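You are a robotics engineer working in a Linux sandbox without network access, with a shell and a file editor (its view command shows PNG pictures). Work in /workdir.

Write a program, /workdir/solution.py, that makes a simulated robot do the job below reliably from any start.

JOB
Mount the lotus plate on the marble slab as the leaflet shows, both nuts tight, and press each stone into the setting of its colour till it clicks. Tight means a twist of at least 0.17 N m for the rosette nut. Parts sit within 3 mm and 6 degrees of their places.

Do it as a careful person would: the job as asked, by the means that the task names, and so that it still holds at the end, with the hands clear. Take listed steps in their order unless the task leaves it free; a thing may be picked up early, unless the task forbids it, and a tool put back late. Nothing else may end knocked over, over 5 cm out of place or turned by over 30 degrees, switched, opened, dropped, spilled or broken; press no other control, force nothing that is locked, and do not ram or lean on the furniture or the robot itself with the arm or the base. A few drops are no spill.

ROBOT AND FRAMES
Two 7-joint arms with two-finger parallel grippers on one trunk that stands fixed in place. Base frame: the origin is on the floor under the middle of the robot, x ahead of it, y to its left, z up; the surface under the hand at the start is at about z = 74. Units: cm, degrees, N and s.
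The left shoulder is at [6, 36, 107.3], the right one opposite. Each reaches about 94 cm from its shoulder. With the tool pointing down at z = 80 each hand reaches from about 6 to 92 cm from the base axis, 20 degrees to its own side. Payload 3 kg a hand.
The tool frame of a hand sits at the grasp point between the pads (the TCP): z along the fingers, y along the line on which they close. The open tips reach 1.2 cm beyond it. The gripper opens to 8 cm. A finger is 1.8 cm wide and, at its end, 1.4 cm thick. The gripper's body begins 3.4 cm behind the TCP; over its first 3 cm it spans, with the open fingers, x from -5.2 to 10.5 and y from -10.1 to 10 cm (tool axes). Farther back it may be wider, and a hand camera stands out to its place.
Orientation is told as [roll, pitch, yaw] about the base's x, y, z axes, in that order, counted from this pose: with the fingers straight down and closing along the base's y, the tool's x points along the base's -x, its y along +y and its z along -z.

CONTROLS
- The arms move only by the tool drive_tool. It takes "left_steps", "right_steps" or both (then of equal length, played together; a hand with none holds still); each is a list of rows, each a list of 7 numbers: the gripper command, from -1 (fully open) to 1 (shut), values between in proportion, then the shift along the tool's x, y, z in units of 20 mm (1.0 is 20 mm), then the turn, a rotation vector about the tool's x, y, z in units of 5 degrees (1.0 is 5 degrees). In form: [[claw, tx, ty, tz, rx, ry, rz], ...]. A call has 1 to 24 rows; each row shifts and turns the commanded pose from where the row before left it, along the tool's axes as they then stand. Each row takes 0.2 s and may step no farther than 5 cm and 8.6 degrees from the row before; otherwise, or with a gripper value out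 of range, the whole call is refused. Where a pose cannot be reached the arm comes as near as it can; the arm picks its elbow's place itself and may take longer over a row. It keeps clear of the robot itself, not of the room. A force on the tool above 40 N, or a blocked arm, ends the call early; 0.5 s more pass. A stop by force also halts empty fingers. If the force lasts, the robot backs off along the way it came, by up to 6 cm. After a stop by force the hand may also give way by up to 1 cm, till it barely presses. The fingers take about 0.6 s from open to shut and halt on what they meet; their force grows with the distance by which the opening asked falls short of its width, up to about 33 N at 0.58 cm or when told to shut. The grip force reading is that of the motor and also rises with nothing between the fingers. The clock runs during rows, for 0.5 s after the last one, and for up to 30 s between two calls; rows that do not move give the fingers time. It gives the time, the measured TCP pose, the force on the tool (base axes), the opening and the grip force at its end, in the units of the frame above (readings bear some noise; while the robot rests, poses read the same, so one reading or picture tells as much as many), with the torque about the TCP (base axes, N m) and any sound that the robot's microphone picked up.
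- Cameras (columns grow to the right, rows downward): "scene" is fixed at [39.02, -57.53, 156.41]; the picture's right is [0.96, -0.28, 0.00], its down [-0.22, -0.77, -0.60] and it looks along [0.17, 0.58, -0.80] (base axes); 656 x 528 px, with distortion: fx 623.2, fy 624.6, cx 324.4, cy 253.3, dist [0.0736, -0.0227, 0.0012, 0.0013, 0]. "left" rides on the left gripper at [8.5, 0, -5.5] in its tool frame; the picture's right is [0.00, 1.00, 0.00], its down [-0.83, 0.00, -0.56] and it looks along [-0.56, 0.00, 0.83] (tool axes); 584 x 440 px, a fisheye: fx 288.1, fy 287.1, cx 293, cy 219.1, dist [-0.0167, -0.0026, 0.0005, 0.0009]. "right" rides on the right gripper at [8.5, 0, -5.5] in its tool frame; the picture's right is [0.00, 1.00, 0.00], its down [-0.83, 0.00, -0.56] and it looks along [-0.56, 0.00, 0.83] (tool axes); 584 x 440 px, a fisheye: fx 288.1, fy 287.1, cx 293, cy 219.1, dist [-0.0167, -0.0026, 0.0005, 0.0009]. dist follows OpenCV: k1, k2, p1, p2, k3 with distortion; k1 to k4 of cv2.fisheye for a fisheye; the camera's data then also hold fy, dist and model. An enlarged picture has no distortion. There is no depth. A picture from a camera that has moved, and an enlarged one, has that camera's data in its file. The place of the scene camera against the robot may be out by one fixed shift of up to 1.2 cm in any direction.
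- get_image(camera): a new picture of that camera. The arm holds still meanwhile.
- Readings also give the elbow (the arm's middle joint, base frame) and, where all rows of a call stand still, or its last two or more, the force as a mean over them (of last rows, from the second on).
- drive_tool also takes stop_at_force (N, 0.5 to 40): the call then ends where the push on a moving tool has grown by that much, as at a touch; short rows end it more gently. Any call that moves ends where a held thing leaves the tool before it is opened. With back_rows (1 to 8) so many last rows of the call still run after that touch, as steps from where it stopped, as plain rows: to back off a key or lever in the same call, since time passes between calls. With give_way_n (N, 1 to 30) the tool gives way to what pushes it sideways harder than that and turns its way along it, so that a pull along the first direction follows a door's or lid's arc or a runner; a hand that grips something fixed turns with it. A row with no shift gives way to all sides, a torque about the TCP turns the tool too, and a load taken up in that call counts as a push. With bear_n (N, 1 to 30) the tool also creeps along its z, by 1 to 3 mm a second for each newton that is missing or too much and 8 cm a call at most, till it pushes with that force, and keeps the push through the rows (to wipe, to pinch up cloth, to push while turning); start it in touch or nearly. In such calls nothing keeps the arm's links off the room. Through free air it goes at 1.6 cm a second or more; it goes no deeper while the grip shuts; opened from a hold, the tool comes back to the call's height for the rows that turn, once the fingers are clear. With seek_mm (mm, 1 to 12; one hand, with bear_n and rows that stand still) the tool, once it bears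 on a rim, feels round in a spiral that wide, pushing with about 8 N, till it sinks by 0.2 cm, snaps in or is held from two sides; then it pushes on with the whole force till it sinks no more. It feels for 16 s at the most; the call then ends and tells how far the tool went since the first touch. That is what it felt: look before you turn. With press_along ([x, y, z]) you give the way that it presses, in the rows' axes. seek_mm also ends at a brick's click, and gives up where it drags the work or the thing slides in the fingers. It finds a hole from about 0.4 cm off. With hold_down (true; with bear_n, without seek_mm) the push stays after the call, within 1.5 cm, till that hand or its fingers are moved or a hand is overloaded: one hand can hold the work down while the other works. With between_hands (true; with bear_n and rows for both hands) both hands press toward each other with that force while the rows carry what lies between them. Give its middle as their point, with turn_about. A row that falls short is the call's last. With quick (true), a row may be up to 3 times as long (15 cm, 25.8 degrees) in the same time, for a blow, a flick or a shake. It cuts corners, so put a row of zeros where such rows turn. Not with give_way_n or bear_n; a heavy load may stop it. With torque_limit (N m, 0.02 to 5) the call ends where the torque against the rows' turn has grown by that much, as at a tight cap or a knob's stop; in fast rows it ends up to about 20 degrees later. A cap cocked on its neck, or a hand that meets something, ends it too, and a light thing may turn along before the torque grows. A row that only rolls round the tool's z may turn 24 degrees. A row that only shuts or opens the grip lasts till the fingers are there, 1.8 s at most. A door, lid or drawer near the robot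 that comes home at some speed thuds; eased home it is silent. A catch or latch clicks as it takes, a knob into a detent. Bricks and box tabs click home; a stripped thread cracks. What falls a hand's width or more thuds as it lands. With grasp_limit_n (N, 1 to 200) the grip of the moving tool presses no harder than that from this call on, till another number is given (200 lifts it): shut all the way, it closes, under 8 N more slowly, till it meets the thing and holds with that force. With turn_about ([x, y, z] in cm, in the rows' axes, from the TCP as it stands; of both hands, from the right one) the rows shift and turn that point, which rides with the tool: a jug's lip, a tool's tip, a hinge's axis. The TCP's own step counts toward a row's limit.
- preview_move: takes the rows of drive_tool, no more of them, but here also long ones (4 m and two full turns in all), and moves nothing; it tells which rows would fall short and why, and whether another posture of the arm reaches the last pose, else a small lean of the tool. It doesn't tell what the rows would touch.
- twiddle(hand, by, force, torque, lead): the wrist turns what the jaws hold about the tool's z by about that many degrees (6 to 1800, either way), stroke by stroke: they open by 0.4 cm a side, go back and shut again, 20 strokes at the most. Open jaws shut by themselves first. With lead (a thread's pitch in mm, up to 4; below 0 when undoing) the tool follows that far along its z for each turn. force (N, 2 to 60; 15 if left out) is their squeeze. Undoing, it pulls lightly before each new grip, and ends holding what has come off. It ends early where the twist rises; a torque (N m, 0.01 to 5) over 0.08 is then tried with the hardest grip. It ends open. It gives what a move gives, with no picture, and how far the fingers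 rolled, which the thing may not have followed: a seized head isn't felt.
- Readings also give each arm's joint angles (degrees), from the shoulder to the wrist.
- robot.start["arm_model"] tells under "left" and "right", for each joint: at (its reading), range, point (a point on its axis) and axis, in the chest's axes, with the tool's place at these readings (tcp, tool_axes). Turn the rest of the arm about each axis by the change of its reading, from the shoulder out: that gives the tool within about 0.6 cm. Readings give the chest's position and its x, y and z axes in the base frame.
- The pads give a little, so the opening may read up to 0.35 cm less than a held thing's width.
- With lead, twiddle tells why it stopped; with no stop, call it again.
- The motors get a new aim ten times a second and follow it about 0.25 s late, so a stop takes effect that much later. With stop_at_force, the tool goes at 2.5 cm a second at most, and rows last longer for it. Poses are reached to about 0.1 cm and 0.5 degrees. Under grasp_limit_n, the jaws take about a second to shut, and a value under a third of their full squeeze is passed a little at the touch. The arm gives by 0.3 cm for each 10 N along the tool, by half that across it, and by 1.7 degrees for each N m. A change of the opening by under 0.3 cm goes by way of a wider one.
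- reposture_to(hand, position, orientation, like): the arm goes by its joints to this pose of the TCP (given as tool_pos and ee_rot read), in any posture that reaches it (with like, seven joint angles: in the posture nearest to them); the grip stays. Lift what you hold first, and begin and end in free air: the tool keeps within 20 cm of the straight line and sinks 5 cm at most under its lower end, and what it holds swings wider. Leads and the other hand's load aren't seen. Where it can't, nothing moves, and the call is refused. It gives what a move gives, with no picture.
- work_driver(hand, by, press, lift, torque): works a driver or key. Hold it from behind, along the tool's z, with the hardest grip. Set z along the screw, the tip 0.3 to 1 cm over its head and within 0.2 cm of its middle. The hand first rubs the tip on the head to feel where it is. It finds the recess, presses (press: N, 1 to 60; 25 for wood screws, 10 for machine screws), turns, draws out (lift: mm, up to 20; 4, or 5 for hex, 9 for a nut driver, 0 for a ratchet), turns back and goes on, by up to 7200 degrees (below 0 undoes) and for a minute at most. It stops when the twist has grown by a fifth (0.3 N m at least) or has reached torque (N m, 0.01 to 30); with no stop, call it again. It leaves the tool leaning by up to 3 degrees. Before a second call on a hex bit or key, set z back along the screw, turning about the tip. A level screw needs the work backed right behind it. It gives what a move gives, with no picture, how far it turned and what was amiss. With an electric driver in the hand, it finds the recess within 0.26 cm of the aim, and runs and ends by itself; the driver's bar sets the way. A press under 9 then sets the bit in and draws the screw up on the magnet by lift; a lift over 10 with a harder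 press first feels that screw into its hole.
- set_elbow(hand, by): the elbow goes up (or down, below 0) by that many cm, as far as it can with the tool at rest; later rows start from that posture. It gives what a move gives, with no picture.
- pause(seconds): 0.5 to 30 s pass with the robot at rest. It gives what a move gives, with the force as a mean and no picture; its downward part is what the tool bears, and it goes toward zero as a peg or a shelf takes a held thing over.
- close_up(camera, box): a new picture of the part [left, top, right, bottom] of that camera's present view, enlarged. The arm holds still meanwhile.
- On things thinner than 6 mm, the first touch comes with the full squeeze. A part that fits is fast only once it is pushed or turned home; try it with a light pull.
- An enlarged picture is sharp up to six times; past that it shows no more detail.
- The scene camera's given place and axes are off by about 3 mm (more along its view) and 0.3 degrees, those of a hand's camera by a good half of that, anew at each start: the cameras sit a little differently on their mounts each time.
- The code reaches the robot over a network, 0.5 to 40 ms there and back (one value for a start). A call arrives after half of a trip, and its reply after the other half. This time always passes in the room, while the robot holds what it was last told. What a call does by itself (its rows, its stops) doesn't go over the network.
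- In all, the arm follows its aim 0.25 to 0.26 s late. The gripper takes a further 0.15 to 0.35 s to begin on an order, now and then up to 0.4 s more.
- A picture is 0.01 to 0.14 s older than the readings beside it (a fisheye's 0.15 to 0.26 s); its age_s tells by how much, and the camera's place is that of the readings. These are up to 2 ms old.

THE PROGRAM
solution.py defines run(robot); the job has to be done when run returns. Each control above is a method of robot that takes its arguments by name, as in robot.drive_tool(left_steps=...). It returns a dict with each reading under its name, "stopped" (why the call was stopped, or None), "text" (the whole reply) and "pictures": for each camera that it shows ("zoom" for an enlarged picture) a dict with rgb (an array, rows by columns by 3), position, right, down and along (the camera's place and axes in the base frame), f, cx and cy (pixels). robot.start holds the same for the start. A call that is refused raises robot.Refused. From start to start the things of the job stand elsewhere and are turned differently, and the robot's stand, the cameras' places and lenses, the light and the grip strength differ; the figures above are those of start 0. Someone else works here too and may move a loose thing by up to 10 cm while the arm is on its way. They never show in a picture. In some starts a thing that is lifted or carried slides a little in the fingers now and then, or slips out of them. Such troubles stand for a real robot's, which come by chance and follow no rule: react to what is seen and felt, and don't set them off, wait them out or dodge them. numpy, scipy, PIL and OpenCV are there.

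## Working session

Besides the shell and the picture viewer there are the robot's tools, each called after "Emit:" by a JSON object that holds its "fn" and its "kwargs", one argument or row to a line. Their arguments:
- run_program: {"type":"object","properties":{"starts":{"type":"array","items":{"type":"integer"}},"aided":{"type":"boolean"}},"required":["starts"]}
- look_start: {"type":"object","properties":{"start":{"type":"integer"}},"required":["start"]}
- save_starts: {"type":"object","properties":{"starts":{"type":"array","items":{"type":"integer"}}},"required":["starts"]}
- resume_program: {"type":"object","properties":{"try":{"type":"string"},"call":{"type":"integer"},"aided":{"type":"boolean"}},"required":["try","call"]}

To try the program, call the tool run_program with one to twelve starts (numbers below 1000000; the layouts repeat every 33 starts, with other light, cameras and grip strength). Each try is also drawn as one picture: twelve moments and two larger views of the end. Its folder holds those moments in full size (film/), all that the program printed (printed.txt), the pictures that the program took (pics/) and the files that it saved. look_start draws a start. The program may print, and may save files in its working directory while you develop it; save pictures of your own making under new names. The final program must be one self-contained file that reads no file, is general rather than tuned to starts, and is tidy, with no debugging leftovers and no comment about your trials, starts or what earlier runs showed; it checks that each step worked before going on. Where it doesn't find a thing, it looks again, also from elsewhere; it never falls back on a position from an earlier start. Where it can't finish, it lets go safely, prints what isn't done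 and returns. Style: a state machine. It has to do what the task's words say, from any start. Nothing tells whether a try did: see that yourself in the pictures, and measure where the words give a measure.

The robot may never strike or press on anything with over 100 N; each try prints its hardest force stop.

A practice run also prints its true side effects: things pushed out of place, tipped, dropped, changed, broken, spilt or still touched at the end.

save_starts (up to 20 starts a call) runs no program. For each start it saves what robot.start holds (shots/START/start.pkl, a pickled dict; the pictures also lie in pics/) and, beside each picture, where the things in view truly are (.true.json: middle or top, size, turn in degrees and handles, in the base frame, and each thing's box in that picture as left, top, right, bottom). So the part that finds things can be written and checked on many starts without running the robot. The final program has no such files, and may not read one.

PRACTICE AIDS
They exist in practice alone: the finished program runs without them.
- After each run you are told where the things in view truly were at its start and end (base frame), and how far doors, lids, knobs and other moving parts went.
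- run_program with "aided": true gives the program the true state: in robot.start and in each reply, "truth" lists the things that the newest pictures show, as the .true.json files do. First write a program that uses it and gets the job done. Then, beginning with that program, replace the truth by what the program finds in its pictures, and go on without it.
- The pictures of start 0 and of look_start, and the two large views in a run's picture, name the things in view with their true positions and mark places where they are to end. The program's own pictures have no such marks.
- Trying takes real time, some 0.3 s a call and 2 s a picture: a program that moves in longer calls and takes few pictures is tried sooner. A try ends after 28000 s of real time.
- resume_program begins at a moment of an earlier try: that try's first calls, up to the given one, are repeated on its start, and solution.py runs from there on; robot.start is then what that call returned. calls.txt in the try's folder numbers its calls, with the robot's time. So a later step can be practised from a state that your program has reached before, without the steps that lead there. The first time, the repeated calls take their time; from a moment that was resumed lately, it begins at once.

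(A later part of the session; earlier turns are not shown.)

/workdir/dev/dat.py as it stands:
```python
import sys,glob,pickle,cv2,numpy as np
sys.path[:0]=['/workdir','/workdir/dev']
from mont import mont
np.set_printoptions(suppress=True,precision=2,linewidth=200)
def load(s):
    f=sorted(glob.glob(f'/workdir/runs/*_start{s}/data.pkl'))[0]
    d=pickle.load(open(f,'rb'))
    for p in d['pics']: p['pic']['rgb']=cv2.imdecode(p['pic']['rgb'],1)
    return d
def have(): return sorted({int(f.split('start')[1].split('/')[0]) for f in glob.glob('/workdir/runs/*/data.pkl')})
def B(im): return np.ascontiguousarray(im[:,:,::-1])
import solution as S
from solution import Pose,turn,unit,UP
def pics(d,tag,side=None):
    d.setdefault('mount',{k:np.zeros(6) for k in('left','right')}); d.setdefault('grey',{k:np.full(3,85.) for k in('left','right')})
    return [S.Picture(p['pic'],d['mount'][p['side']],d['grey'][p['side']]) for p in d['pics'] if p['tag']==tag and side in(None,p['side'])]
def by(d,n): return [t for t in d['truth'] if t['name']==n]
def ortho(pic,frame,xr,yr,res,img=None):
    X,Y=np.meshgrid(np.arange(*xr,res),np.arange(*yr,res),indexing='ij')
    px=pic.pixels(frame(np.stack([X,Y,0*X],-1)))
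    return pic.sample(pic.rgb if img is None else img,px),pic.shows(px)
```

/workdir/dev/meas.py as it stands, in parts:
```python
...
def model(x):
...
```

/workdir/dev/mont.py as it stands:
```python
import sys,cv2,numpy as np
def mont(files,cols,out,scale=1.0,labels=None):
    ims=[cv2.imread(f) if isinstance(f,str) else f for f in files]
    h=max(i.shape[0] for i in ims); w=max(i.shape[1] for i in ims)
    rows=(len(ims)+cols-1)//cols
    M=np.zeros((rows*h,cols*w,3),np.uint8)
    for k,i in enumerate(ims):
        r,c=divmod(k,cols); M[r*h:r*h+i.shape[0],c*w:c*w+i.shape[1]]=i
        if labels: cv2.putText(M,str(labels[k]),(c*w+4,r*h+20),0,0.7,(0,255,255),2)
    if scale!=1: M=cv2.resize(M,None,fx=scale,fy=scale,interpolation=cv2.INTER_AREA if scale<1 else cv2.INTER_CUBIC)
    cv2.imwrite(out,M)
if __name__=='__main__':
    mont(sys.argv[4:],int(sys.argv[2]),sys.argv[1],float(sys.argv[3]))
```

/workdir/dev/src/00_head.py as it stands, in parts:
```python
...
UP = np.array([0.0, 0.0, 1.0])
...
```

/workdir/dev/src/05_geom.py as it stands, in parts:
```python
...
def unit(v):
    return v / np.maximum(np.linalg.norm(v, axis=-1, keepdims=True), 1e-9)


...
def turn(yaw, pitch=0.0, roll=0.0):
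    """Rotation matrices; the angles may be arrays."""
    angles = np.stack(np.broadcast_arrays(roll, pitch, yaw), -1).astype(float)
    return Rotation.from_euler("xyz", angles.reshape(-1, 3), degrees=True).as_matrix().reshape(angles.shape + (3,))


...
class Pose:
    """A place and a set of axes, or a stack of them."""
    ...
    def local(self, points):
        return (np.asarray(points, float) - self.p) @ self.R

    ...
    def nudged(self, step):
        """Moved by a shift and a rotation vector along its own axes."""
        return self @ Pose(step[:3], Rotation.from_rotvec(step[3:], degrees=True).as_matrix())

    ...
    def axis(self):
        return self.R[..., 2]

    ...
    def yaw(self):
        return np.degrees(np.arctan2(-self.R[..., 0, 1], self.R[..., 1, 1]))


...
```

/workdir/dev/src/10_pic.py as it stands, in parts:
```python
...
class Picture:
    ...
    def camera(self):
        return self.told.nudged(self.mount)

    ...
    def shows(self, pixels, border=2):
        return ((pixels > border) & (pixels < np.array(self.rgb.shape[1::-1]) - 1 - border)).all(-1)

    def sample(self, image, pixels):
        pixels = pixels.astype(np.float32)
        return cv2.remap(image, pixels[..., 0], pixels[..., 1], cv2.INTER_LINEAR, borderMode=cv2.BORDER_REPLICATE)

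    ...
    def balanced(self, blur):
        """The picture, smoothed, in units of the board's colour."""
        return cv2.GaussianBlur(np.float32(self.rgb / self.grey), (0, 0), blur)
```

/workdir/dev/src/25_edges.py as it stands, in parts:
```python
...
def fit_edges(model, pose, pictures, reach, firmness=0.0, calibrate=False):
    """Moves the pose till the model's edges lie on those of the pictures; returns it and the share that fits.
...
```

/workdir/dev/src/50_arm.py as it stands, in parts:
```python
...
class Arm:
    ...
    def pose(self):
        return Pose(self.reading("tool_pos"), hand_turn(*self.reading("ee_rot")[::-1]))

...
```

Emit:
{"fn": "run_program", "kwargs": {
  "starts": [66,70,71,72,73,76,77,82,87,89,97,98],
  "aided": true
}}

```text
start 66: the program ran to its end; ended at 180 s after 173 calls; force stops 0; side effects: none; picture: runs/015_start66/film.png
truly, at the start (base frame, cm): marble slab middle [67.5, -0.8, 77.0], turned -16.0 degrees; lotus plate middle [70.5, 22.7, 76.0], turned 0.0 degrees; rosette nut middle [44.7, 7.6, 74.9], turned 53.0 degrees; rosette nut middle [46.7, -7.1, 74.9], turned -29.0 degrees; white stone middle [49.7, -21.1, 74.8], turned -170.0 degrees; purple stone middle [70.7, -25.5, 76.0], turned 105.0 degrees; orange stone middle [85.9, -10.9, 74.8], turned 82.0 degrees; teal stone middle [45.3, -1.5, 74.8], turned 47.0 degrees; pink stone middle [46.6, -25.6, 74.8], turned 2.0 degrees; green stone middle [48.2, -29.5, 74.8], turned -46.0 degrees; black stone middle [77.1, -21.5, 76.0], turned -8.0 degrees; red stone middle [62.8, -25.8, 76.5], turned 0.0 degrees; blue stone middle [46.5, -15.9, 74.8], turned 90.0 degrees; yellow stone middle [47.9, -9.9, 74.8], turned 59.0 degrees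; blue work t-shirt middle [64.9, 44.0, 79.0]; grey work board middle [67.0, 0.0, 74.6], turned -90.0 degrees
truly, at the end (base frame, cm): marble slab middle [67.5, -0.8, 77.0], turned -16.0 degrees; lotus plate middle [70.5, 22.7, 76.0], turned 0.0 degrees; rosette nut middle [44.7, 7.6, 74.9], turned 53.0 degrees; rosette nut middle [46.7, -7.1, 74.9], turned -29.0 degrees; white stone middle [49.7, -21.1, 74.8], turned -170.0 degrees; purple stone middle [70.7, -25.5, 76.0], turned 105.0 degrees; orange stone middle [85.9, -10.9, 74.8], turned 82.0 degrees; teal stone middle [45.3, -1.5, 74.8], turned 47.0 degrees; pink stone middle [46.6, -25.6, 74.8], turned 2.0 degrees; green stone middle [48.2, -29.5, 74.8], turned -46.0 degrees; black stone middle [77.1, -21.5, 76.0], turned -8.0 degrees; red stone middle [62.8, -25.8, 76.5], turned 0.0 degrees; blue stone middle [46.5, -15.9, 74.8], turned 90.0 degrees; yellow stone middle [47.9, -9.9, 74.8], turned 59.0 degrees; washing basket middle [73.5, 44.4, 77.0], turned -90.0 degrees; blue work t-shirt middle [64.9, 44.0, 79.0]
done 12 41 179.9 248.3716173171997

start 70: the program ran to its end; ended at 202 s after 176 calls; force stops 0; side effects: none; picture: runs/015_start70/film.png
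truly, at the start (base frame, cm): marble slab middle [71.0, -5.0, 77.0], turned -90.0 degrees; lotus plate middle [75.5, 17.8, 76.0], turned 0.0 degrees; rosette nut middle [54.7, -6.8, 75.4], turned -127.0 degrees; rosette nut middle [56.4, -13.1, 76.1], turned -146.0 degrees; white stone middle [54.0, -19.1, 74.8], turned -46.0 degrees; purple stone middle [62.9, -20.1, 76.0], turned -11.0 degrees; orange stone middle [87.3, -15.4, 76.0], turned -92.0 degrees; teal stone middle [87.4, -21.1, 76.0], turned 41.0 degrees; pink stone middle [51.3, -25.6, 74.8], turned -92.0 degrees; green stone middle [73.0, -33.8, 76.0], turned -121.0 degrees; black stone middle [49.5, -9.5, 74.8], turned -121.0 degrees; red stone middle [84.2, 0.8, 76.5], turned 9.0 degrees; blue stone middle [79.4, -31.9, 76.0], turned -142.0 degrees; yellow stone middle [73.7, -22.6, 76.0], turned 41.0 degrees; grey work board middle [72.0, -5.0, 74.6], turned -90.0 degrees
truly, at the end (base frame, cm): marble slab middle [71.0, -5.0, 77.0], turned -90.0 degrees; lotus plate middle [75.5, 17.8, 76.0], turned 0.0 degrees; rosette nut middle [54.7, -6.8, 75.4], turned -127.0 degrees; rosette nut middle [56.4, -13.1, 76.1], turned -146.0 degrees; white stone middle [54.0, -19.1, 74.8], turned -46.0 degrees; purple stone middle [62.9, -20.1, 76.0], turned -11.0 degrees; orange stone middle [87.3, -15.4, 76.0], turned -92.0 degrees; teal stone middle [87.4, -21.1, 76.0], turned 41.0 degrees; pink stone middle [51.3, -25.6, 74.8], turned -92.0 degrees; green stone middle [73.0, -33.8, 76.0], turned -121.0 degrees; black stone middle [49.5, -9.5, 74.8], turned -121.0 degrees; red stone middle [84.2, 0.8, 76.5], turned 9.0 degrees; blue stone middle [79.4, -31.9, 76.0], turned -142.0 degrees; yellow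 stone middle [73.7, -22.6, 76.0], turned 41.0 degrees; blue work t-shirt middle [69.9, 39.1, 79.0]; washing basket middle [78.5, 39.4, 77.0], turned -90.0 degrees
done 12 41 202.1 253.5463604927063

start 71: the program ran to its end; ended at 194 s after 174 calls; force stops 0; side effects: none; picture: runs/015_start71/film.png
truly, at the start (base frame, cm): marble slab middle [71.0, 0.0, 77.0], turned -90.0 degrees; lotus plate middle [75.5, 22.8, 76.0], turned 0.0 degrees; rosette nut middle [52.4, -11.7, 74.9], turned 175.0 degrees; rosette nut middle [60.3, 28.0, 76.1], turned -100.0 degrees; white stone middle [53.3, -3.4, 74.8], turned -148.0 degrees; purple stone middle [57.5, -19.4, 76.0], turned -65.0 degrees; orange stone middle [57.4, -3.1, 76.0], turned 117.0 degrees; teal stone middle [59.5, -15.8, 76.0], turned 111.0 degrees; pink stone middle [80.1, -22.6, 76.0], turned 29.0 degrees; green stone middle [61.4, -24.4, 76.0], turned 135.0 degrees; black stone middle [82.6, -27.7, 76.0], turned 89.0 degrees; red stone middle [64.7, -15.6, 76.5], turned -68.0 degrees; blue stone middle [53.5, -23.4, 74.8], turned 82.0 degrees; yellow stone middle [84.4, -14.4, 76.0], turned -22.0 degrees; blue work t-shirt middle [69.9, 44.1, 79.0]; folded blue t-shirt middle [74.6, -48.6, 76.9], turned -89.0 degrees
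truly, at the end (base frame, cm): marble slab middle [71.0, 0.0, 77.0], turned -90.0 degrees; lotus plate middle [75.5, 22.8, 76.0], turned 0.0 degrees; rosette nut middle [52.4, -11.7, 74.9], turned 175.0 degrees; rosette nut middle [60.3, 28.0, 76.1], turned -100.0 degrees; white stone middle [53.3, -3.4, 74.8], turned -148.0 degrees; purple stone middle [57.5, -19.4, 76.0], turned -65.0 degrees; orange stone middle [57.4, -3.1, 76.0], turned 117.0 degrees; teal stone middle [59.5, -15.8, 76.0], turned 111.0 degrees; pink stone middle [80.1, -22.6, 76.0], turned 29.0 degrees; green stone middle [61.4, -24.4, 76.0], turned 135.0 degrees; black stone middle [82.6, -27.7, 76.0], turned 89.0 degrees; red stone middle [64.7, -15.6, 76.5], turned -68.0 degrees; blue stone middle [53.5, -23.4, 74.8], turned 82.0 degrees; yellow stone middle [84.4, -14.4, 76.0], turned -22.0 degrees; blue work t-shirt middle [69.9, 44.1, 79.0]; washing basket middle [78.5, 44.4, 77.0], turned -90.0 degrees
done 12 41 193.8 249.0089087486267

start 72: the program ran to its end; ended at 203 s after 178 calls; force stops 0; side effects: none; picture: runs/015_start72/film.png
truly, at the start (base frame, cm): marble slab middle [67.5, -3.8, 77.0], turned -7.0 degrees; lotus plate middle [75.5, 17.8, 76.0], turned 0.0 degrees; rosette nut middle [61.9, 24.8, 76.1], turned 65.0 degrees; rosette nut middle [54.7, 19.5, 74.9], turned 106.0 degrees; white stone middle [78.9, -32.8, 76.0], turned 27.0 degrees; purple stone middle [59.3, -29.2, 76.0], turned 14.0 degrees; orange stone middle [52.0, -25.7, 74.8], turned -175.0 degrees; teal stone middle [56.9, -18.3, 76.0], turned 116.0 degrees; pink stone middle [89.8, -15.8, 74.9], turned 77.0 degrees; green stone middle [66.1, -22.6, 76.0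], turned -118.0 degrees; black stone middle [54.5, -24.5, 74.8], turned -91.0 degrees; red stone middle [82.2, -24.1, 76.5], turned -127.0 degrees; blue stone middle [72.0, -23.6, 76.0], turned -125.0 degrees; yellow stone middle [84.6, -0.6, 76.0], turned -82.0 degrees; blue work t-shirt middle [69.9, 39.1, 79.0]
truly, at the end (base frame, cm): marble slab middle [67.5, -3.8, 77.0], turned -7.0 degrees; lotus plate middle [75.5, 17.8, 76.0], turned 0.0 degrees; rosette nut middle [61.9, 24.8, 76.1], turned 65.0 degrees; rosette nut middle [54.7, 19.5, 74.9], turned 106.0 degrees; white stone middle [78.9, -32.8, 76.0], turned 27.0 degrees; purple stone middle [59.3, -29.2, 76.0], turned 14.0 degrees; orange stone middle [52.0, -25.7, 74.8], turned -175.0 degrees; teal stone middle [56.9, -18.3, 76.0], turned 116.0 degrees; pink stone middle [89.8, -15.8, 74.9], turned 77.0 degrees; green stone middle [66.1, -22.6, 76.0], turned -118.0 degrees; black stone middle [54.5, -24.5, 74.8], turned -91.0 degrees; red stone middle [82.2, -24.1, 76.5], turned -127.0 degrees; blue stone middle [72.0, -23.6, 76.0], turned -125.0 degrees; yellow stone middle [84.6, -0.6, 76.0], turned -82.0 degrees; blue work t-shirt middle [69.9, 39.1, 79.0]; washing basket middle [78.5, 39.4, 77.0], turned -90.0 degrees
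done 12 41 202.8 254.65387535095215

start 73: the program ran to its end; ended at 193 s after 172 calls; force stops 0; side effects: none; picture: runs/015_start73/film.png
truly, at the start (base frame, cm): marble slab middle [56.7, -8.4, 77.0], turned 0.0 degrees; lotus plate middle [70.5, 12.8, 76.0], turned 0.0 degrees; rosette nut middle [77.3, 0.4, 76.1], turned -29.0 degrees; rosette nut middle [53.9, 18.7, 76.1], turned -55.0 degrees; white stone middle [84.9, -18.0, 74.8], turned -92.0 degrees; purple stone middle [67.8, -33.3, 76.0], turned 128.0 degrees; orange stone middle [74.1, -38.8, 76.0], turned -143.0 degrees; teal stone middle [54.7, 5.0, 76.0], turned 102.0 degrees; pink stone middle [80.1, -18.0, 76.0], turned 92.0 degrees; green stone middle [52.6, -35.2, 76.0], turned -169.0 degrees; black stone middle [47.6, -33.8, 74.8], turned 101.0 degrees; red stone middle [57.9, -25.5, 76.5], turned 151.0 degrees; blue stone middle [81.8, -31.5, 76.0], turned -105.0 degrees; yellow stone middle [65.3, -26.6, 76.0], turned 91.0 degrees; grey work board middle [67.0, -10.0, 74.6], turned -90.0 degrees; folded blue t-shirt middle [69.6, -58.6, 76.9], turned -89.0 degrees
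truly, at the end (base frame, cm): marble slab middle [56.7, -8.4, 77.0], turned 0.0 degrees; lotus plate middle [70.5, 12.8, 76.0], turned 0.0 degrees; rosette nut middle [77.3, 0.4, 76.1], turned -29.0 degrees; rosette nut middle [53.9, 18.7, 76.1], turned -55.0 degrees; white stone middle [84.9, -18.0, 74.8], turned -92.0 degrees; purple stone middle [67.8, -33.3, 76.0], turned 128.0 degrees; orange stone middle [74.1, -38.8, 76.0], turned -143.0 degrees; teal stone middle [54.7, 5.0, 76.0], turned 102.0 degrees; pink stone middle [80.1, -18.0, 76.0], turned 92.0 degrees; green stone middle [52.6, -35.2, 76.0], turned -169.0 degrees; black stone middle [47.6, -33.8, 74.8], turned 101.0 degrees; red stone middle [57.9, -25.5, 76.5], turned 151.0 degrees; blue stone middle [81.8, -31.5, 76.0], turned -105.0 degrees; yellow stone middle [65.3, -26.6, 76.0], turned 91.0 degrees; washing basket middle [73.5, 34.4, 77.0], turned -90.0 degrees; blue work t-shirt middle [64.9, 34.1, 79.0]
done 12 41 193.5 246.8866903781891

start 76: the program ran to its end; ended at 191 s after 174 calls; force stops 0; side effects: none; picture: runs/015_start76/film.png
truly, at the start (base frame, cm): marble slab middle [66.0, 0.0, 77.0], turned -90.0 degrees; lotus plate middle [70.5, 22.8, 76.0], turned 0.0 degrees; rosette nut middle [47.7, 8.2, 74.9], turned -105.0 degrees; rosette nut middle [49.7, -9.4, 74.9], turned -81.0 degrees; white stone middle [53.1, -17.6, 76.0], turned 45.0 degrees; purple stone middle [60.3, -22.3, 76.0], turned 90.0 degrees; orange stone middle [53.4, -24.7, 76.0], turned -178.0 degrees; teal stone middle [84.3, 6.2, 74.8], turned -97.0 degrees; pink stone middle [58.1, -27.3, 76.0], turned 99.0 degrees; green stone middle [44.8, -12.4, 74.8],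 turned 141.0 degrees; black stone middle [48.4, -3.7, 74.8], turned -40.0 degrees; red stone middle [76.4, -28.0, 76.5], turned 137.0 degrees; blue stone middle [56.6, -21.2, 76.0], turned 46.0 degrees; yellow stone middle [79.9, 1.3, 76.0], turned -120.0 degrees; grey work board middle [67.0, 0.0, 74.6], turned -90.0 degrees; folded blue t-shirt middle [69.6, -48.6, 76.9], turned -89.0 degrees
truly, at the end (base frame, cm): marble slab middle [66.0, 0.0, 77.0], turned -90.0 degrees; lotus plate middle [70.5, 22.8, 76.0], turned 0.0 degrees; rosette nut middle [47.7, 8.2, 74.9], turned -105.0 degrees; rosette nut middle [49.7, -9.4, 74.9], turned -81.0 degrees; white stone middle [53.1, -17.6, 76.0], turned 45.0 degrees; purple stone middle [60.3, -22.3, 76.0], turned 90.0 degrees; orange stone middle [53.4, -24.7, 76.0], turned -178.0 degrees; teal stone middle [84.3, 6.2, 74.8], turned -97.0 degrees; pink stone middle [58.1, -27.3, 76.0], turned 99.0 degrees; green stone middle [44.8, -12.4, 74.8], turned 141.0 degrees; black stone middle [48.4, -3.7, 74.8], turned -40.0 degrees; red stone middle [76.4, -28.0, 76.5], turned 137.0 degrees; blue stone middle [56.6, -21.2, 76.0], turned 46.0 degrees; yellow stone middle [79.9, 1.3, 76.0], turned -120.0 degrees; yellow polishing cloth middle [89.1, 39.1, 76.0]; washing basket middle [73.5, 44.4, 77.0], turned -90.0 degrees
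done 12 41 190.5 256.5955431461334

start 77: the program ran to its end; ended at 191 s after 173 calls; force stops 0; side effects: none; picture: runs/015_start77/film.png
truly, at the start (base frame, cm): marble slab middle [71.0, 0.0, 77.0], turned -90.0 degrees; lotus plate middle [75.5, 22.8, 76.0], turned 0.0 degrees; rosette nut middle [51.8, 27.3, 74.9], turned -126.0 degrees; rosette nut middle [57.4, 8.1, 76.1], turned -99.0 degrees; white stone middle [85.0, -28.6, 76.0], turned 158.0 degrees; purple stone middle [54.6, -25.1, 74.8], turned 34.0 degrees; orange stone middle [71.8, -24.2, 76.0], turned -170.0 degrees; teal stone middle [52.0, -7.7, 74.8], turned -40.0 degrees; pink stone middle [77.6, -16.0, 76.0], turned 81.0 degrees; green stone middle [52.7, -17.5, 74.8], turned -44.0 degrees; black stone middle [52.5, -6.0, 74.8], turned -150.0 degrees; red stone middle [62.0, -17.6, 76.5], turned 28.0 degrees; blue stone middle [71.1, -16.8, 76.0], turned 147.0 degrees; yellow stone middle [56.4, -2.6, 76.0], turned 11.0 degrees; blue work t-shirt middle [69.9, 44.1, 79.0]; grey work board middle [72.0, 0.0, 74.6], turned -90.0 degrees
truly, at the end (base frame, cm): marble slab middle [71.0, 0.0, 77.0], turned -90.0 degrees; lotus plate middle [75.5, 22.8, 76.0], turned 0.0 degrees; rosette nut middle [51.8, 27.3, 74.9], turned -126.0 degrees; rosette nut middle [57.4, 8.1, 76.1], turned -99.0 degrees; white stone middle [85.0, -28.6, 76.0], turned 158.0 degrees; purple stone middle [54.6, -25.1, 74.8], turned 34.0 degrees; orange stone middle [71.8, -24.2, 76.0], turned -170.0 degrees; teal stone middle [52.0, -7.7, 74.8], turned -40.0 degrees; pink stone middle [77.6, -16.0, 76.0], turned 81.0 degrees; green stone middle [52.7, -17.5, 74.8],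 turned -44.0 degrees; black stone middle [52.5, -6.0, 74.8], turned -150.0 degrees; red stone middle [62.0, -17.6, 76.5], turned 28.0 degrees; blue stone middle [71.1, -16.8, 76.0], turned 147.0 degrees; yellow stone middle [56.4, -2.6, 76.0], turned 11.0 degrees; blue work t-shirt middle [69.9, 44.1, 79.0]; washing basket middle [78.5, 44.4, 77.0], turned -90.0 degrees
done 12 41 190.6 247.64091062545776

start 82: the program ran to its end; ended at 210 s after 176 calls; force stops 0; side effects: none; picture: runs/015_start82/film.png
truly, at the start (base frame, cm): marble slab middle [49.6, 2.0, 76.9], turned 1.0 degrees; lotus plate middle [70.5, 22.8, 76.0], turned 0.0 degrees; rosette nut middle [75.5, 3.5, 76.1], turned 109.0 degrees; rosette nut middle [69.7, -12.1, 76.1], turned 75.0 degrees; white stone middle [81.3, 8.8, 76.0], turned -42.0 degrees; purple stone middle [47.8, -11.8, 74.8], turned 3.0 degrees; orange stone middle [49.1, -28.6, 74.8], turned 159.0 degrees; teal stone middle [53.4, -24.7, 76.0], turned -96.0 degrees; pink stone middle [84.0, -6.8, 74.8], turned -32.0 degrees; green stone middle [55.3, -20.7, 76.0], turned -18.0 degrees; black stone middle [53.6, -14.2, 76.0], turned 80.0 degrees; red stone middle [80.0, -11.1, 76.5], turned -77.0 degrees; blue stone middle [74.3, -11.6, 76.0], turned 110.0 degrees; yellow stone middle [69.4, 12.2, 76.0], turned -122.0 degrees; folded blue t-shirt middle [69.6, -48.6, 76.9], turned -89.0 degrees; folded blue t-shirt middle [70.9, -48.3, 74.9], turned -91.0 degrees
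truly, at the end (base frame, cm): marble slab middle [49.6, 2.0, 76.9], turned 1.0 degrees; lotus plate middle [62.9, 23.4, 76.0], turned 0.0 degrees; rosette nut middle [75.5, 3.5, 76.1], turned 109.0 degrees; rosette nut middle [69.7, -12.1, 76.1], turned 75.0 degrees; white stone middle [81.3, 8.8, 76.0], turned -42.0 degrees; purple stone middle [47.8, -11.8, 74.8], turned 3.0 degrees; orange stone middle [49.1, -28.6, 74.8], turned 159.0 degrees; teal stone middle [53.4, -24.7, 76.0], turned -96.0 degrees; pink stone middle [84.0, -6.8, 74.8], turned -32.0 degrees; green stone middle [55.3, -20.7, 76.0], turned -18.0 degrees; black stone middle [53.6, -14.2, 76.0], turned 80.0 degrees; red stone middle [80.0, -11.1, 76.5], turned -77.0 degrees; blue stone middle [74.3, -11.6, 76.0], turned 110.0 degrees; yellow stone middle [69.4, 12.2, 76.0], turned -122.0 degrees; washing basket middle [73.5, 44.4, 77.0], turned -90.0 degrees; blue work t-shirt middle [64.9, 44.1, 79.0]
done 12 41 209.8 265.22091031074524

start 87: the program ran to its end; ended at 185 s after 172 calls; force stops 0; side effects: none; picture: runs/015_start87/film.png
truly, at the start (base frame, cm): marble slab middle [66.0, -5.0, 77.0], turned -90.0 degrees; lotus plate middle [70.5, 17.8, 76.0], turned 0.0 degrees; rosette nut middle [56.1, 22.6, 76.1], turned 131.0 degrees; rosette nut middle [45.6, 5.6, 74.9], turned -98.0 degrees; white stone middle [73.9, -28.2, 76.0], turned 19.0 degrees; purple stone middle [81.9, -5.5, 76.0], turned -157.0 degrees; orange stone middle [57.3, -20.3, 76.0], turned -53.0 degrees; teal stone middle [79.4, -12.1, 76.0], turned 143.0 degrees; pink stone middle [81.9, -30.9, 76.0], turned -98.0 degrees; green stone middle [45.8, -8.2, 74.8], turned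 -80.0 degrees; black stone middle [53.0, -24.1, 76.0], turned 15.0 degrees; red stone middle [49.3, -8.9, 75.3], turned 82.0 degrees; blue stone middle [48.5, -33.7, 74.8], turned -23.0 degrees; yellow stone middle [81.6, -20.2, 76.0], turned -29.0 degrees; blue work t-shirt middle [64.9, 39.1, 79.0]; grey work board middle [67.0, -5.0, 74.6], turned -90.0 degrees
truly, at the end (base frame, cm): marble slab middle [66.0, -5.0, 77.0], turned -90.0 degrees; lotus plate middle [70.5, 17.8, 76.0], turned 0.0 degrees; rosette nut middle [56.1, 22.6, 76.1], turned 131.0 degrees; rosette nut middle [45.6, 5.6, 74.9], turned -98.0 degrees; white stone middle [73.9, -28.2, 76.0], turned 19.0 degrees; purple stone middle [81.9, -5.5, 76.0], turned -157.0 degrees; orange stone middle [57.3, -20.3, 76.0], turned -53.0 degrees; teal stone middle [79.4, -12.1, 76.0], turned 143.0 degrees; pink stone middle [81.9, -30.9, 76.0], turned -98.0 degrees; green stone middle [45.8, -8.2, 74.8], turned -80.0 degrees; black stone middle [53.0, -24.1, 76.0], turned 15.0 degrees; red stone middle [49.3, -8.9, 75.3], turned 82.0 degrees; blue stone middle [48.5, -33.7, 74.8], turned -23.0 degrees; yellow stone middle [81.6, -20.2, 76.0], turned -29.0 degrees; washing basket middle [73.5, 39.4, 77.0], turned -90.0 degrees; blue work t-shirt middle [64.9, 39.1, 79.0]
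done 12 41 185.3 242.56005430221558

start 89: the program ran to its end; ended at 178 s after 172 calls; force stops 0; side effects: none; picture: runs/015_start89/film.png
truly, at the start (base frame, cm): marble slab middle [66.0, 0.0, 77.0], turned -90.0 degrees; lotus plate middle [70.5, 22.8, 76.0], turned 0.0 degrees; rosette nut middle [44.6, 21.2, 74.9], turned 32.0 degrees; rosette nut middle [79.7, -7.1, 76.1], turned -7.0 degrees; white stone middle [52.2, -7.1, 76.0], turned -26.0 degrees; purple stone middle [52.4, -12.7, 76.0], turned 31.0 degrees; orange stone middle [82.2, -12.7, 76.0], turned 167.0 degrees; teal stone middle [75.7, -23.8, 76.0], turned -18.0 degrees; pink stone middle [47.6, -9.9, 74.8], turned 179.0 degrees; green stone middle [63.7, -21.5, 76.0], turned 54.0 degrees; black stone middle [46.6, 0.7, 74.8], turned -130.0 degrees; red stone middle [71.5, -27.1, 76.5], turned -60.0 degrees; blue stone middle [79.3, -29.0, 76.0], turned 160.0 degrees; yellow stone middle [46.2, -22.0, 74.8], turned -162.0 degrees; grey work board middle [67.0, 0.0, 74.6], turned -90.0 degrees; folded blue t-shirt middle [69.6, -48.6, 76.9], turned -89.0 degrees
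truly, at the end (base frame, cm): marble slab middle [66.0, 0.0, 77.0], turned -90.0 degrees; lotus plate middle [70.5, 22.8, 76.0], turned 0.0 degrees; rosette nut middle [44.6, 21.2, 74.9], turned 32.0 degrees; rosette nut middle [79.7, -7.1, 76.1], turned -7.0 degrees; white stone middle [52.2, -7.1, 76.0], turned -26.0 degrees; purple stone middle [52.4, -12.7, 76.0], turned 31.0 degrees; orange stone middle [82.2, -12.7, 76.0], turned 167.0 degrees; teal stone middle [75.7, -23.8, 76.0], turned -18.0 degrees; pink stone middle [47.6, -9.9, 74.8], turned 179.0 degrees; green stone middle [63.7, -21.5, 76.0], turned 54.0 degrees; black stone middle [46.6, 0.7, 74.8], turned -130.0 degrees; red stone middle [71.5, -27.1, 76.5], turned -60.0 degrees; blue stone middle [79.3, -29.0, 76.0], turned 160.0 degrees; yellow stone middle [46.2, -22.0, 74.8], turned -162.0 degrees; yellow polishing cloth middle [89.1, 39.1, 76.0]; washing basket middle [73.5, 44.4, 77.0], turned -90.0 degrees
done 12 41 177.9 235.64667057991028

start 97: the program ran to its end; ended at 209 s after 177 calls; force stops 0; side effects: none; picture: runs/015_start97/film.png
truly, at the start (base frame, cm): marble slab middle [71.0, -5.0, 77.0], turned -90.0 degrees; lotus plate middle [75.5, 17.8, 76.0], turned 0.0 degrees; rosette nut middle [51.3, -12.0, 74.9], turned 105.0 degrees; rosette nut middle [56.3, 16.9, 76.1], turned 15.0 degrees; white stone middle [77.4, -20.8, 76.0], turned 85.0 degrees; purple stone middle [87.0, -29.6, 76.0], turned -66.0 degrees; orange stone middle [71.5, -26.8, 76.0], turned 68.0 degrees; teal stone middle [89.5, -22.1, 74.8], turned -83.0 degrees; pink stone middle [85.4, -26.3, 76.0], turned -3.0 degrees; green stone middle [56.2, -30.8, 76.0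], turned 159.0 degrees; black stone middle [86.9, -1.4, 76.0], turned 80.0 degrees; red stone middle [65.1, -21.4, 76.5], turned 77.0 degrees; blue stone middle [58.9, -19.2, 76.0], turned -165.0 degrees; yellow stone middle [86.1, -10.4, 76.0], turned 73.0 degrees; folded blue t-shirt middle [74.6, -53.6, 76.9], turned -89.0 degrees; folded blue t-shirt middle [75.9, -53.3, 74.9], turned -91.0 degrees
truly, at the end (base frame, cm): marble slab middle [71.0, -5.0, 77.0], turned -90.0 degrees; lotus plate middle [75.5, 17.8, 76.0], turned 0.0 degrees; rosette nut middle [51.3, -12.0, 74.9], turned 105.0 degrees; rosette nut middle [56.3, 16.9, 76.1], turned 15.0 degrees; white stone middle [77.4, -20.8, 76.0], turned 85.0 degrees; purple stone middle [87.0, -29.6, 76.0], turned -66.0 degrees; orange stone middle [71.5, -26.8, 76.0], turned 68.0 degrees; teal stone middle [89.5, -22.1, 74.8], turned -83.0 degrees; pink stone middle [85.4, -26.3, 76.0], turned -3.0 degrees; green stone middle [56.2, -30.8, 76.0], turned 159.0 degrees; black stone middle [86.9, -1.4, 76.0], turned 80.0 degrees; red stone middle [65.1, -21.4, 76.5], turned 77.0 degrees; blue stone middle [58.9, -19.2, 76.0], turned -165.0 degrees; yellow stone middle [86.1, -10.4, 76.0], turned 73.0 degrees; blue work t-shirt middle [69.9, 39.1, 79.0]; washing basket middle [78.5, 39.4, 77.0], turned -90.0 degrees
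done 12 41 208.5 264.04408621788025

start 98: the program ran to its end; ended at 182 s after 173 calls; force stops 0; side effects: none; picture: runs/015_start98/film.png
truly, at the start (base frame, cm): marble slab middle [66.0, 0.0, 77.0], turned -90.0 degrees; lotus plate middle [70.5, 22.8, 76.0], turned 0.0 degrees; rosette nut middle [50.0, -1.5, 75.5], turned -96.0 degrees; rosette nut middle [52.4, 22.5, 76.1], turned -170.0 degrees; white stone middle [50.1, -17.9, 74.8], turned -87.0 degrees; purple stone middle [49.3, -23.2, 74.8], turned 85.0 degrees; orange stone middle [64.2, -18.5, 76.0], turned 147.0 degrees; teal stone middle [51.7, -7.5, 76.0], turned 47.0 degrees; pink stone middle [58.6, -26.6, 76.0], turned 102.0 degrees; green stone middle [71.7, -23.2, 76.0], turned 65.0 degrees; black stone middle [55.4, -14.5, 76.0], turned -75.0 degrees; red stone middle [82.4, -12.2, 76.5], turned -143.0 degrees; blue stone middle [81.7, -2.3, 76.0], turned 151.0 degrees; yellow stone middle [52.4, -24.3, 76.0], turned 156.0 degrees; blue work t-shirt middle [64.9, 44.0, 79.0]; folded blue t-shirt middle [69.5, -48.6, 76.9], turned -90.0 degrees
truly, at the end (base frame, cm): marble slab middle [66.0, 0.0, 77.0], turned -90.0 degrees; lotus plate middle [70.5, 22.8, 76.0], turned 0.0 degrees; rosette nut middle [50.0, -1.5, 75.5], turned -96.0 degrees; rosette nut middle [52.4, 22.5, 76.1], turned -170.0 degrees; white stone middle [50.1, -17.9, 74.8], turned -87.0 degrees; purple stone middle [49.3, -23.2, 74.8], turned 85.0 degrees; orange stone middle [64.2, -18.5, 76.0], turned 147.0 degrees; teal stone middle [51.7, -7.5, 76.0], turned 47.0 degrees; pink stone middle [58.6, -26.6, 76.0], turned 102.0 degrees; green stone middle [71.7, -23.2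, 76.0], turned 65.0 degrees; black stone middle [55.4, -14.5, 76.0], turned -75.0 degrees; red stone middle [82.4, -12.2, 76.5], turned -143.0 degrees; blue stone middle [81.7, -2.3, 76.0], turned 151.0 degrees; yellow stone middle [52.4, -24.3, 76.0], turned 156.0 degrees; washing basket middle [73.5, 44.4, 77.0], turned -90.0 degrees; blue work t-shirt middle [64.9, 44.0, 79.0]
done 12 41 182.2 241.52781772613525
```

```bash
cd /workdir/dev; cat > t2.py <<'E'
from dat import *
import time
for s in have():
    if s<66: continue
    d=load(s); P=pics(d,'survey'); ts=by(d,'marble slab')[0]
    sl=Pose([*ts['centre'][:2],77.4],turn(ts['yaw']))
    sl,q=S.fit_edges(S.SLAB_EDGES,sl,P,0.9,[0,0,10,2,2,0])
    R={}
    for k in d['grey']:
        R[k],q2=S.fit_edges(S.SLAB_EDGES,sl,pics(d,'slab',k),0.5,calibrate=True)
        print(s,k[0],round(q,2),round(q2,2),(R[k].p-[*ts['centre'][:2],77.4]).round(3).tolist(),R[k].yaw.round(2),R[k].axis[:2]*57.3,d['mount'][k])
E
python3 t2.py
```

```text
66 l 0.66 0.92 [0.017, 0.001, -0.157] -16.38 [0.04 0.31] [-0.04  0.13  0.28  0.11  0.03  0.15]
66 r 0.66 0.86 [-0.028, -0.07, -0.064] -16.38 [-0.08  0.4 ] [ 0.01  0.05 -0.36 -0.14  0.08 -0.08]
70 l 0.54 0.93 [0.057, 0.009, -0.092] -90.01 [0.23 0.01] [-0.18 -0.04 -0.38  0.09  0.03 -0.01]
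70 r 0.54 0.92 [-0.022, 0.018, -0.082] -90.15 [0.06 0.01] [-0.24 -0.12 -0.31  0.16 -0.14 -0.03]
71 l 0.59 0.96 [0.058, 0.074, -0.1] -89.96 [ 0.17 -0.15] [-0.17 -0.04 -0.09  0.09 -0.15 -0.15]
71 r 0.59 0.91 [0.097, 0.098, 0.069] -89.88 [-0.02 -0.01] [-0.12  0.14  0.21 -0.06  0.03  0.09]
72 l 0.78 0.85 [-0.036, 0.027, -0.112] -6.94 [0.06 0.1 ] [ 0.03  0.05  0.2   0.12 -0.03  0.03]
72 r 0.78 0.88 [-0.128, 0.064, -0.048] -6.84 [-0.04  0.43] [ 0.03  0.09 -0.1  -0.02  0.04 -0.05]
73 l 0.86 0.83 [0.048, 0.074, -0.195] 0.43 [-0.23  0.32] [ 0.11 -0.14 -0.35 -0.03 -0.02 -0.08]
73 r 0.86 0.86 [0.145, 0.055, -0.023] 0.31 [-0.22  0.17] [-0.04  0.03 -0.29 -0.06  0.03 -0.  ]
76 l 0.65 0.9 [0.025, 0.001, -0.133] -90.18 [0.25 0.01] [-0.07 -0.04 -0.1   0.07  0.13  0.17]
76 r 0.65 0.88 [0.032, 0.031, 0.006] -90.04 [0.   0.06] [ 0.19  0.13  0.11 -0.23  0.01 -0.1 ]
77 l 0.71 0.9 [0.01, 0.05, -0.093] -89.96 [0.15 0.01] [-0.08 -0.04 -0.05  0.09  0.05  0.02]
77 r 0.71 0.89 [-0.009, 0.121, -0.007] -90.18 [0.1  0.06] [ 0.03  0.05 -0.09  0.04 -0.06 -0.09]
82 l 0.53 0.88 [-0.005, -0.018, -0.247] 1.01 [-5.46  0.26] [-0.01 -0.12  0.25 -0.    0.05 -0.  ]
82 r 0.53 0.91 [-0.081, 0.028, -0.104] 1.1 [-5.6   0.49] [ 0.09  0.09 -0.24 -0.03 -0.04  0.05]
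87 l 0.55 0.87 [0.033, 0.036, -0.107] -90.25 [ 0.34 -0.14] [-0.06 -0.04 -0.23  0.01  0.1   0.14]
87 r 0.55 0.89 [0.018, -0.036, -0.044] -90.03 [ 0.06 -0.12] [ 0.06  0.13 -0.08 -0.05  0.05 -0.03]
89 l 0.57 0.86 [0.007, 0.009, -0.173] -90.0 [ 0.34 -0.01] [-0.05  0.06 -0.31  0.01  0.1   0.07]
89 r 0.57 0.87 [0.018, 0.055, -0.018] -89.96 [0.26 0.01] [-0.09 -0.01  0.32 -0.06  0.11  0.06]
97 l 0.7 0.96 [0.011, 0.021, -0.119] -89.85 [0.28 0.02] [ 0.02 -0.04 -0.19  0.04  0.06 -0.03]
97 r 0.7 0.91 [-0.015, 0.094, -0.019] -90.12 [0.17 0.13] [ 0.08 -0.01  0.07  0.18  0.04  0.1 ]
98 l 0.6 0.85 [0.043, 0.004, -0.111] -89.95 [ 0.22 -0.12] [-0.17 -0.17  0.26 -0.06  0.03  0.21]
98 r 0.6 0.87 [0.063, 0.035, -0.023] -89.98 [0.11 0.08] [-0.19  0.06  0.19 -0.06 -0.09  0.03]
```

```bash
cd /workdir/dev; cat > t3.py <<'E'
from dat import *
from scipy.optimize import least_squares
from scipy.sparse import lil_matrix
def marks(model,pose,pic,span=0.12):
    points, normals, contrast, drop = model[:, :3], model[:, 3:6], model[:, 6:9], model[:, 9]
    offsets = np.linspace(-1, 1, 41); camera=pic.camera
    pixels = pic.pixels(pose(points[:, None] + span * offsets[:, None] * normals[:, None]))
    slope = (np.gradient(pic.sample(pic.balanced(0.9), pixels), axis=1) * contrast[:, None]).sum(-1)
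    peak = slope.argmax(1)
    facing = drop * (normals * (pose.local(camera.p) - points)).sum(-1) > 0
    used = pic.shows(pixels).all(1) & ~facing &(peak>2)&(peak<38)
    weights = np.maximum(slope - 0.85 * slope.max(1, keepdims=True), 1e-9)
    m = (pixels * weights[..., None]).sum(1) / weights.sum(1, keepdims=True)
    along = pic.pixels(pose(points + 0.01 * np.cross(normals, UP))) - pixels[:, 20]
    return used,m[used],unit(along[used, ::-1] * [1, -1])
if __name__=='__main__':
    D=[]
    M=S.SLAB_EDGES; lab=M[:,9]==0
    for s in have():
        if s<66 or s==82: continue
        d=load(s); ts=by(d,'marble slab')[0]
        sl=Pose([*ts['centre'][:2],77.4],turn(ts['yaw'])); O=[]
        for j,k in enumerate(('left','right')):
            R,q2=S.fit_edges(M,sl,pics(d,'slab',k),0.7,calibrate=True)
            O+=[(j,p,*marks(M,R,p,0.2)) for p in pics(d,'slab',k)]
        D.append((s,sl,O,d))
    names='inx iny ez ly lw lh lz fs cx cy'.split(); G=len(names)
    def one(g,x,sl,O):
        P=M[:,:3].copy(); P[~lab]+=M[~lab,3:6]*[g[0],g[1],0]; P[~lab,2]+=g[2]; P[lab]+=M[lab,3:6]*[g[4],g[5],0]+[0,g[3],g[6]]
        W=sl.nudged(np.r_[x[:2],0,0,0,x[2]])(P); r=[]
        for j,p,u,m,a in O:
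            px=p.pixels(W[u],p.told.nudged(x[3+6*j:9+6*j])); px=p.centre+(px-p.centre)*(1+g[7]/100)+g[8:10]
            r.append(((px-m)*a).sum(1))
        return r
    def res(z):
        out=[]
        for i,(s,sl,O,d) in enumerate(D):
            x=z[G+15*i:G+15*i+15]; m=np.concatenate(one(z[:G],x,sl,O))
            out+=[np.sign(m)*0.4*np.sqrt(np.log1p((m/0.4)**2)),x[3:]*np.tile([5,5,2,4,4,4],2)]
        return np.concatenate(out)
    z=np.zeros(G+15*len(D))
    for i,(s,sl,O,d) in enumerate(D): z[G+15*i+3:G+15*i+15]=np.r_[d['mount']['left'],d['mount']['right']]
    n=[sum(o[2].sum() for o in O)+12 for s,sl,O,d in D]; J=lil_matrix((sum(n),len(z)),dtype=bool); J[:,:G]=1; k=0
    for i,m in enumerate(n): J[k:k+m,G+15*i:G+15*i+15]=1; k+=m
    z=least_squares(res,z,jac_sparsity=J,max_nfev=60,x_scale='jac').x
    print(dict(zip(names,z[:G].round(3).tolist())))
    for i,(s,sl,O,d) in enumerate(D):
        x=z[G+15*i:G+15*i+15]; print(s,x,np.array([np.median(np.abs(r)) for r in one(z[:G],x,sl,O)]))
E
python3 t3.py
```

```text
{'inx': -0.009, 'iny': -0.009, 'ez': -0.151, 'ly': 0.071, 'lw': -0.019, 'lh': -0.013, 'lz': 0.015, 'fs': 0.125, 'cx': -0.046, 'cy': 0.858}
66 [ 0.01 -0.07 -0.67  0.07  0.1   0.2   0.01 -0.26  0.36 -0.01  0.15 -0.26 -0.    0.04  0.21] [0.3  0.94 0.3  0.26 0.46 0.18 0.2  0.43]
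70 [-0.01  0.   -0.47 -0.23  0.09 -0.32  0.23  0.04  0.46 -0.26 -0.   -0.18  0.32 -0.16  0.26] [0.29 0.47 0.2  0.28 0.61 0.16 0.22 0.34]
71 [-0.09  0.06  0.5  -0.19 -0.01 -0.05  0.09  0.01 -0.58 -0.12  0.03  0.39 -0.16  0.14 -0.3 ] [0.18 0.38 0.25 0.18 1.42 0.36 0.3  0.16]
72 [-0.11  0.01  0.09 -0.05  0.06  0.23  0.04  0.07  0.06  0.04  0.1  -0.02 -0.04  0.   -0.02] [0.33 0.25 0.25 0.18 0.15 0.45 0.37 0.18]
73 [ 0.13  0.04  0.55 -0.   -0.12 -0.46 -0.13  0.18 -0.14 -0.08  0.1  -0.14  0.05  0.16 -0.18] [0.36 0.47 0.25 0.22 0.2  0.39 0.4  0.23]
76 [-0.01  0.01  0.3  -0.04  0.06 -0.08  0.16  0.2  -0.33  0.2   0.14  0.26 -0.21  0.08 -0.44] [0.26 0.32 0.75 0.15 0.16 0.38 0.3  0.16]
77 [-0.05 -0.01 -0.03 -0.03  0.08  0.03  0.24 -0.04  0.05  0.05 -0.01  0.06 -0.09 -0.05 -0.24] [0.21 0.27 0.17 0.26 0.3  0.29 0.29 0.29]
87 [-0.02  0.   -0.06 -0.07 -0.02 -0.17 -0.01  0.2  -0.04  0.06  0.14  0.01 -0.07  0.04  0.04] [0.39 0.26 0.15 0.38 0.26 0.27 0.2  0.33]
89 [-0.04 -0.02  0.18  0.12  0.14 -0.32  0.06 -0.16 -0.24 -0.09 -0.09  0.43 -0.24  0.15 -0.08] [0.15 0.34 0.67 0.42 0.3  0.26 0.17 0.37]
97 [-0.03 -0.02  0.04  0.05  0.06 -0.16  0.12 -0.01  0.07  0.11 -0.07  0.21  0.04 -0.01 -0.12] [0.17 0.16 0.25 0.18 0.18 0.2  0.35 0.23]
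98 [-0.03  0.03  0.11 -0.13 -0.14  0.3  -0.07 -0.03  0.12 -0.18 -0.01  0.29 -0.19 -0.09 -0.05] [0.2  0.17 0.92 0.18 0.74 0.18 0.15 0.19]
```

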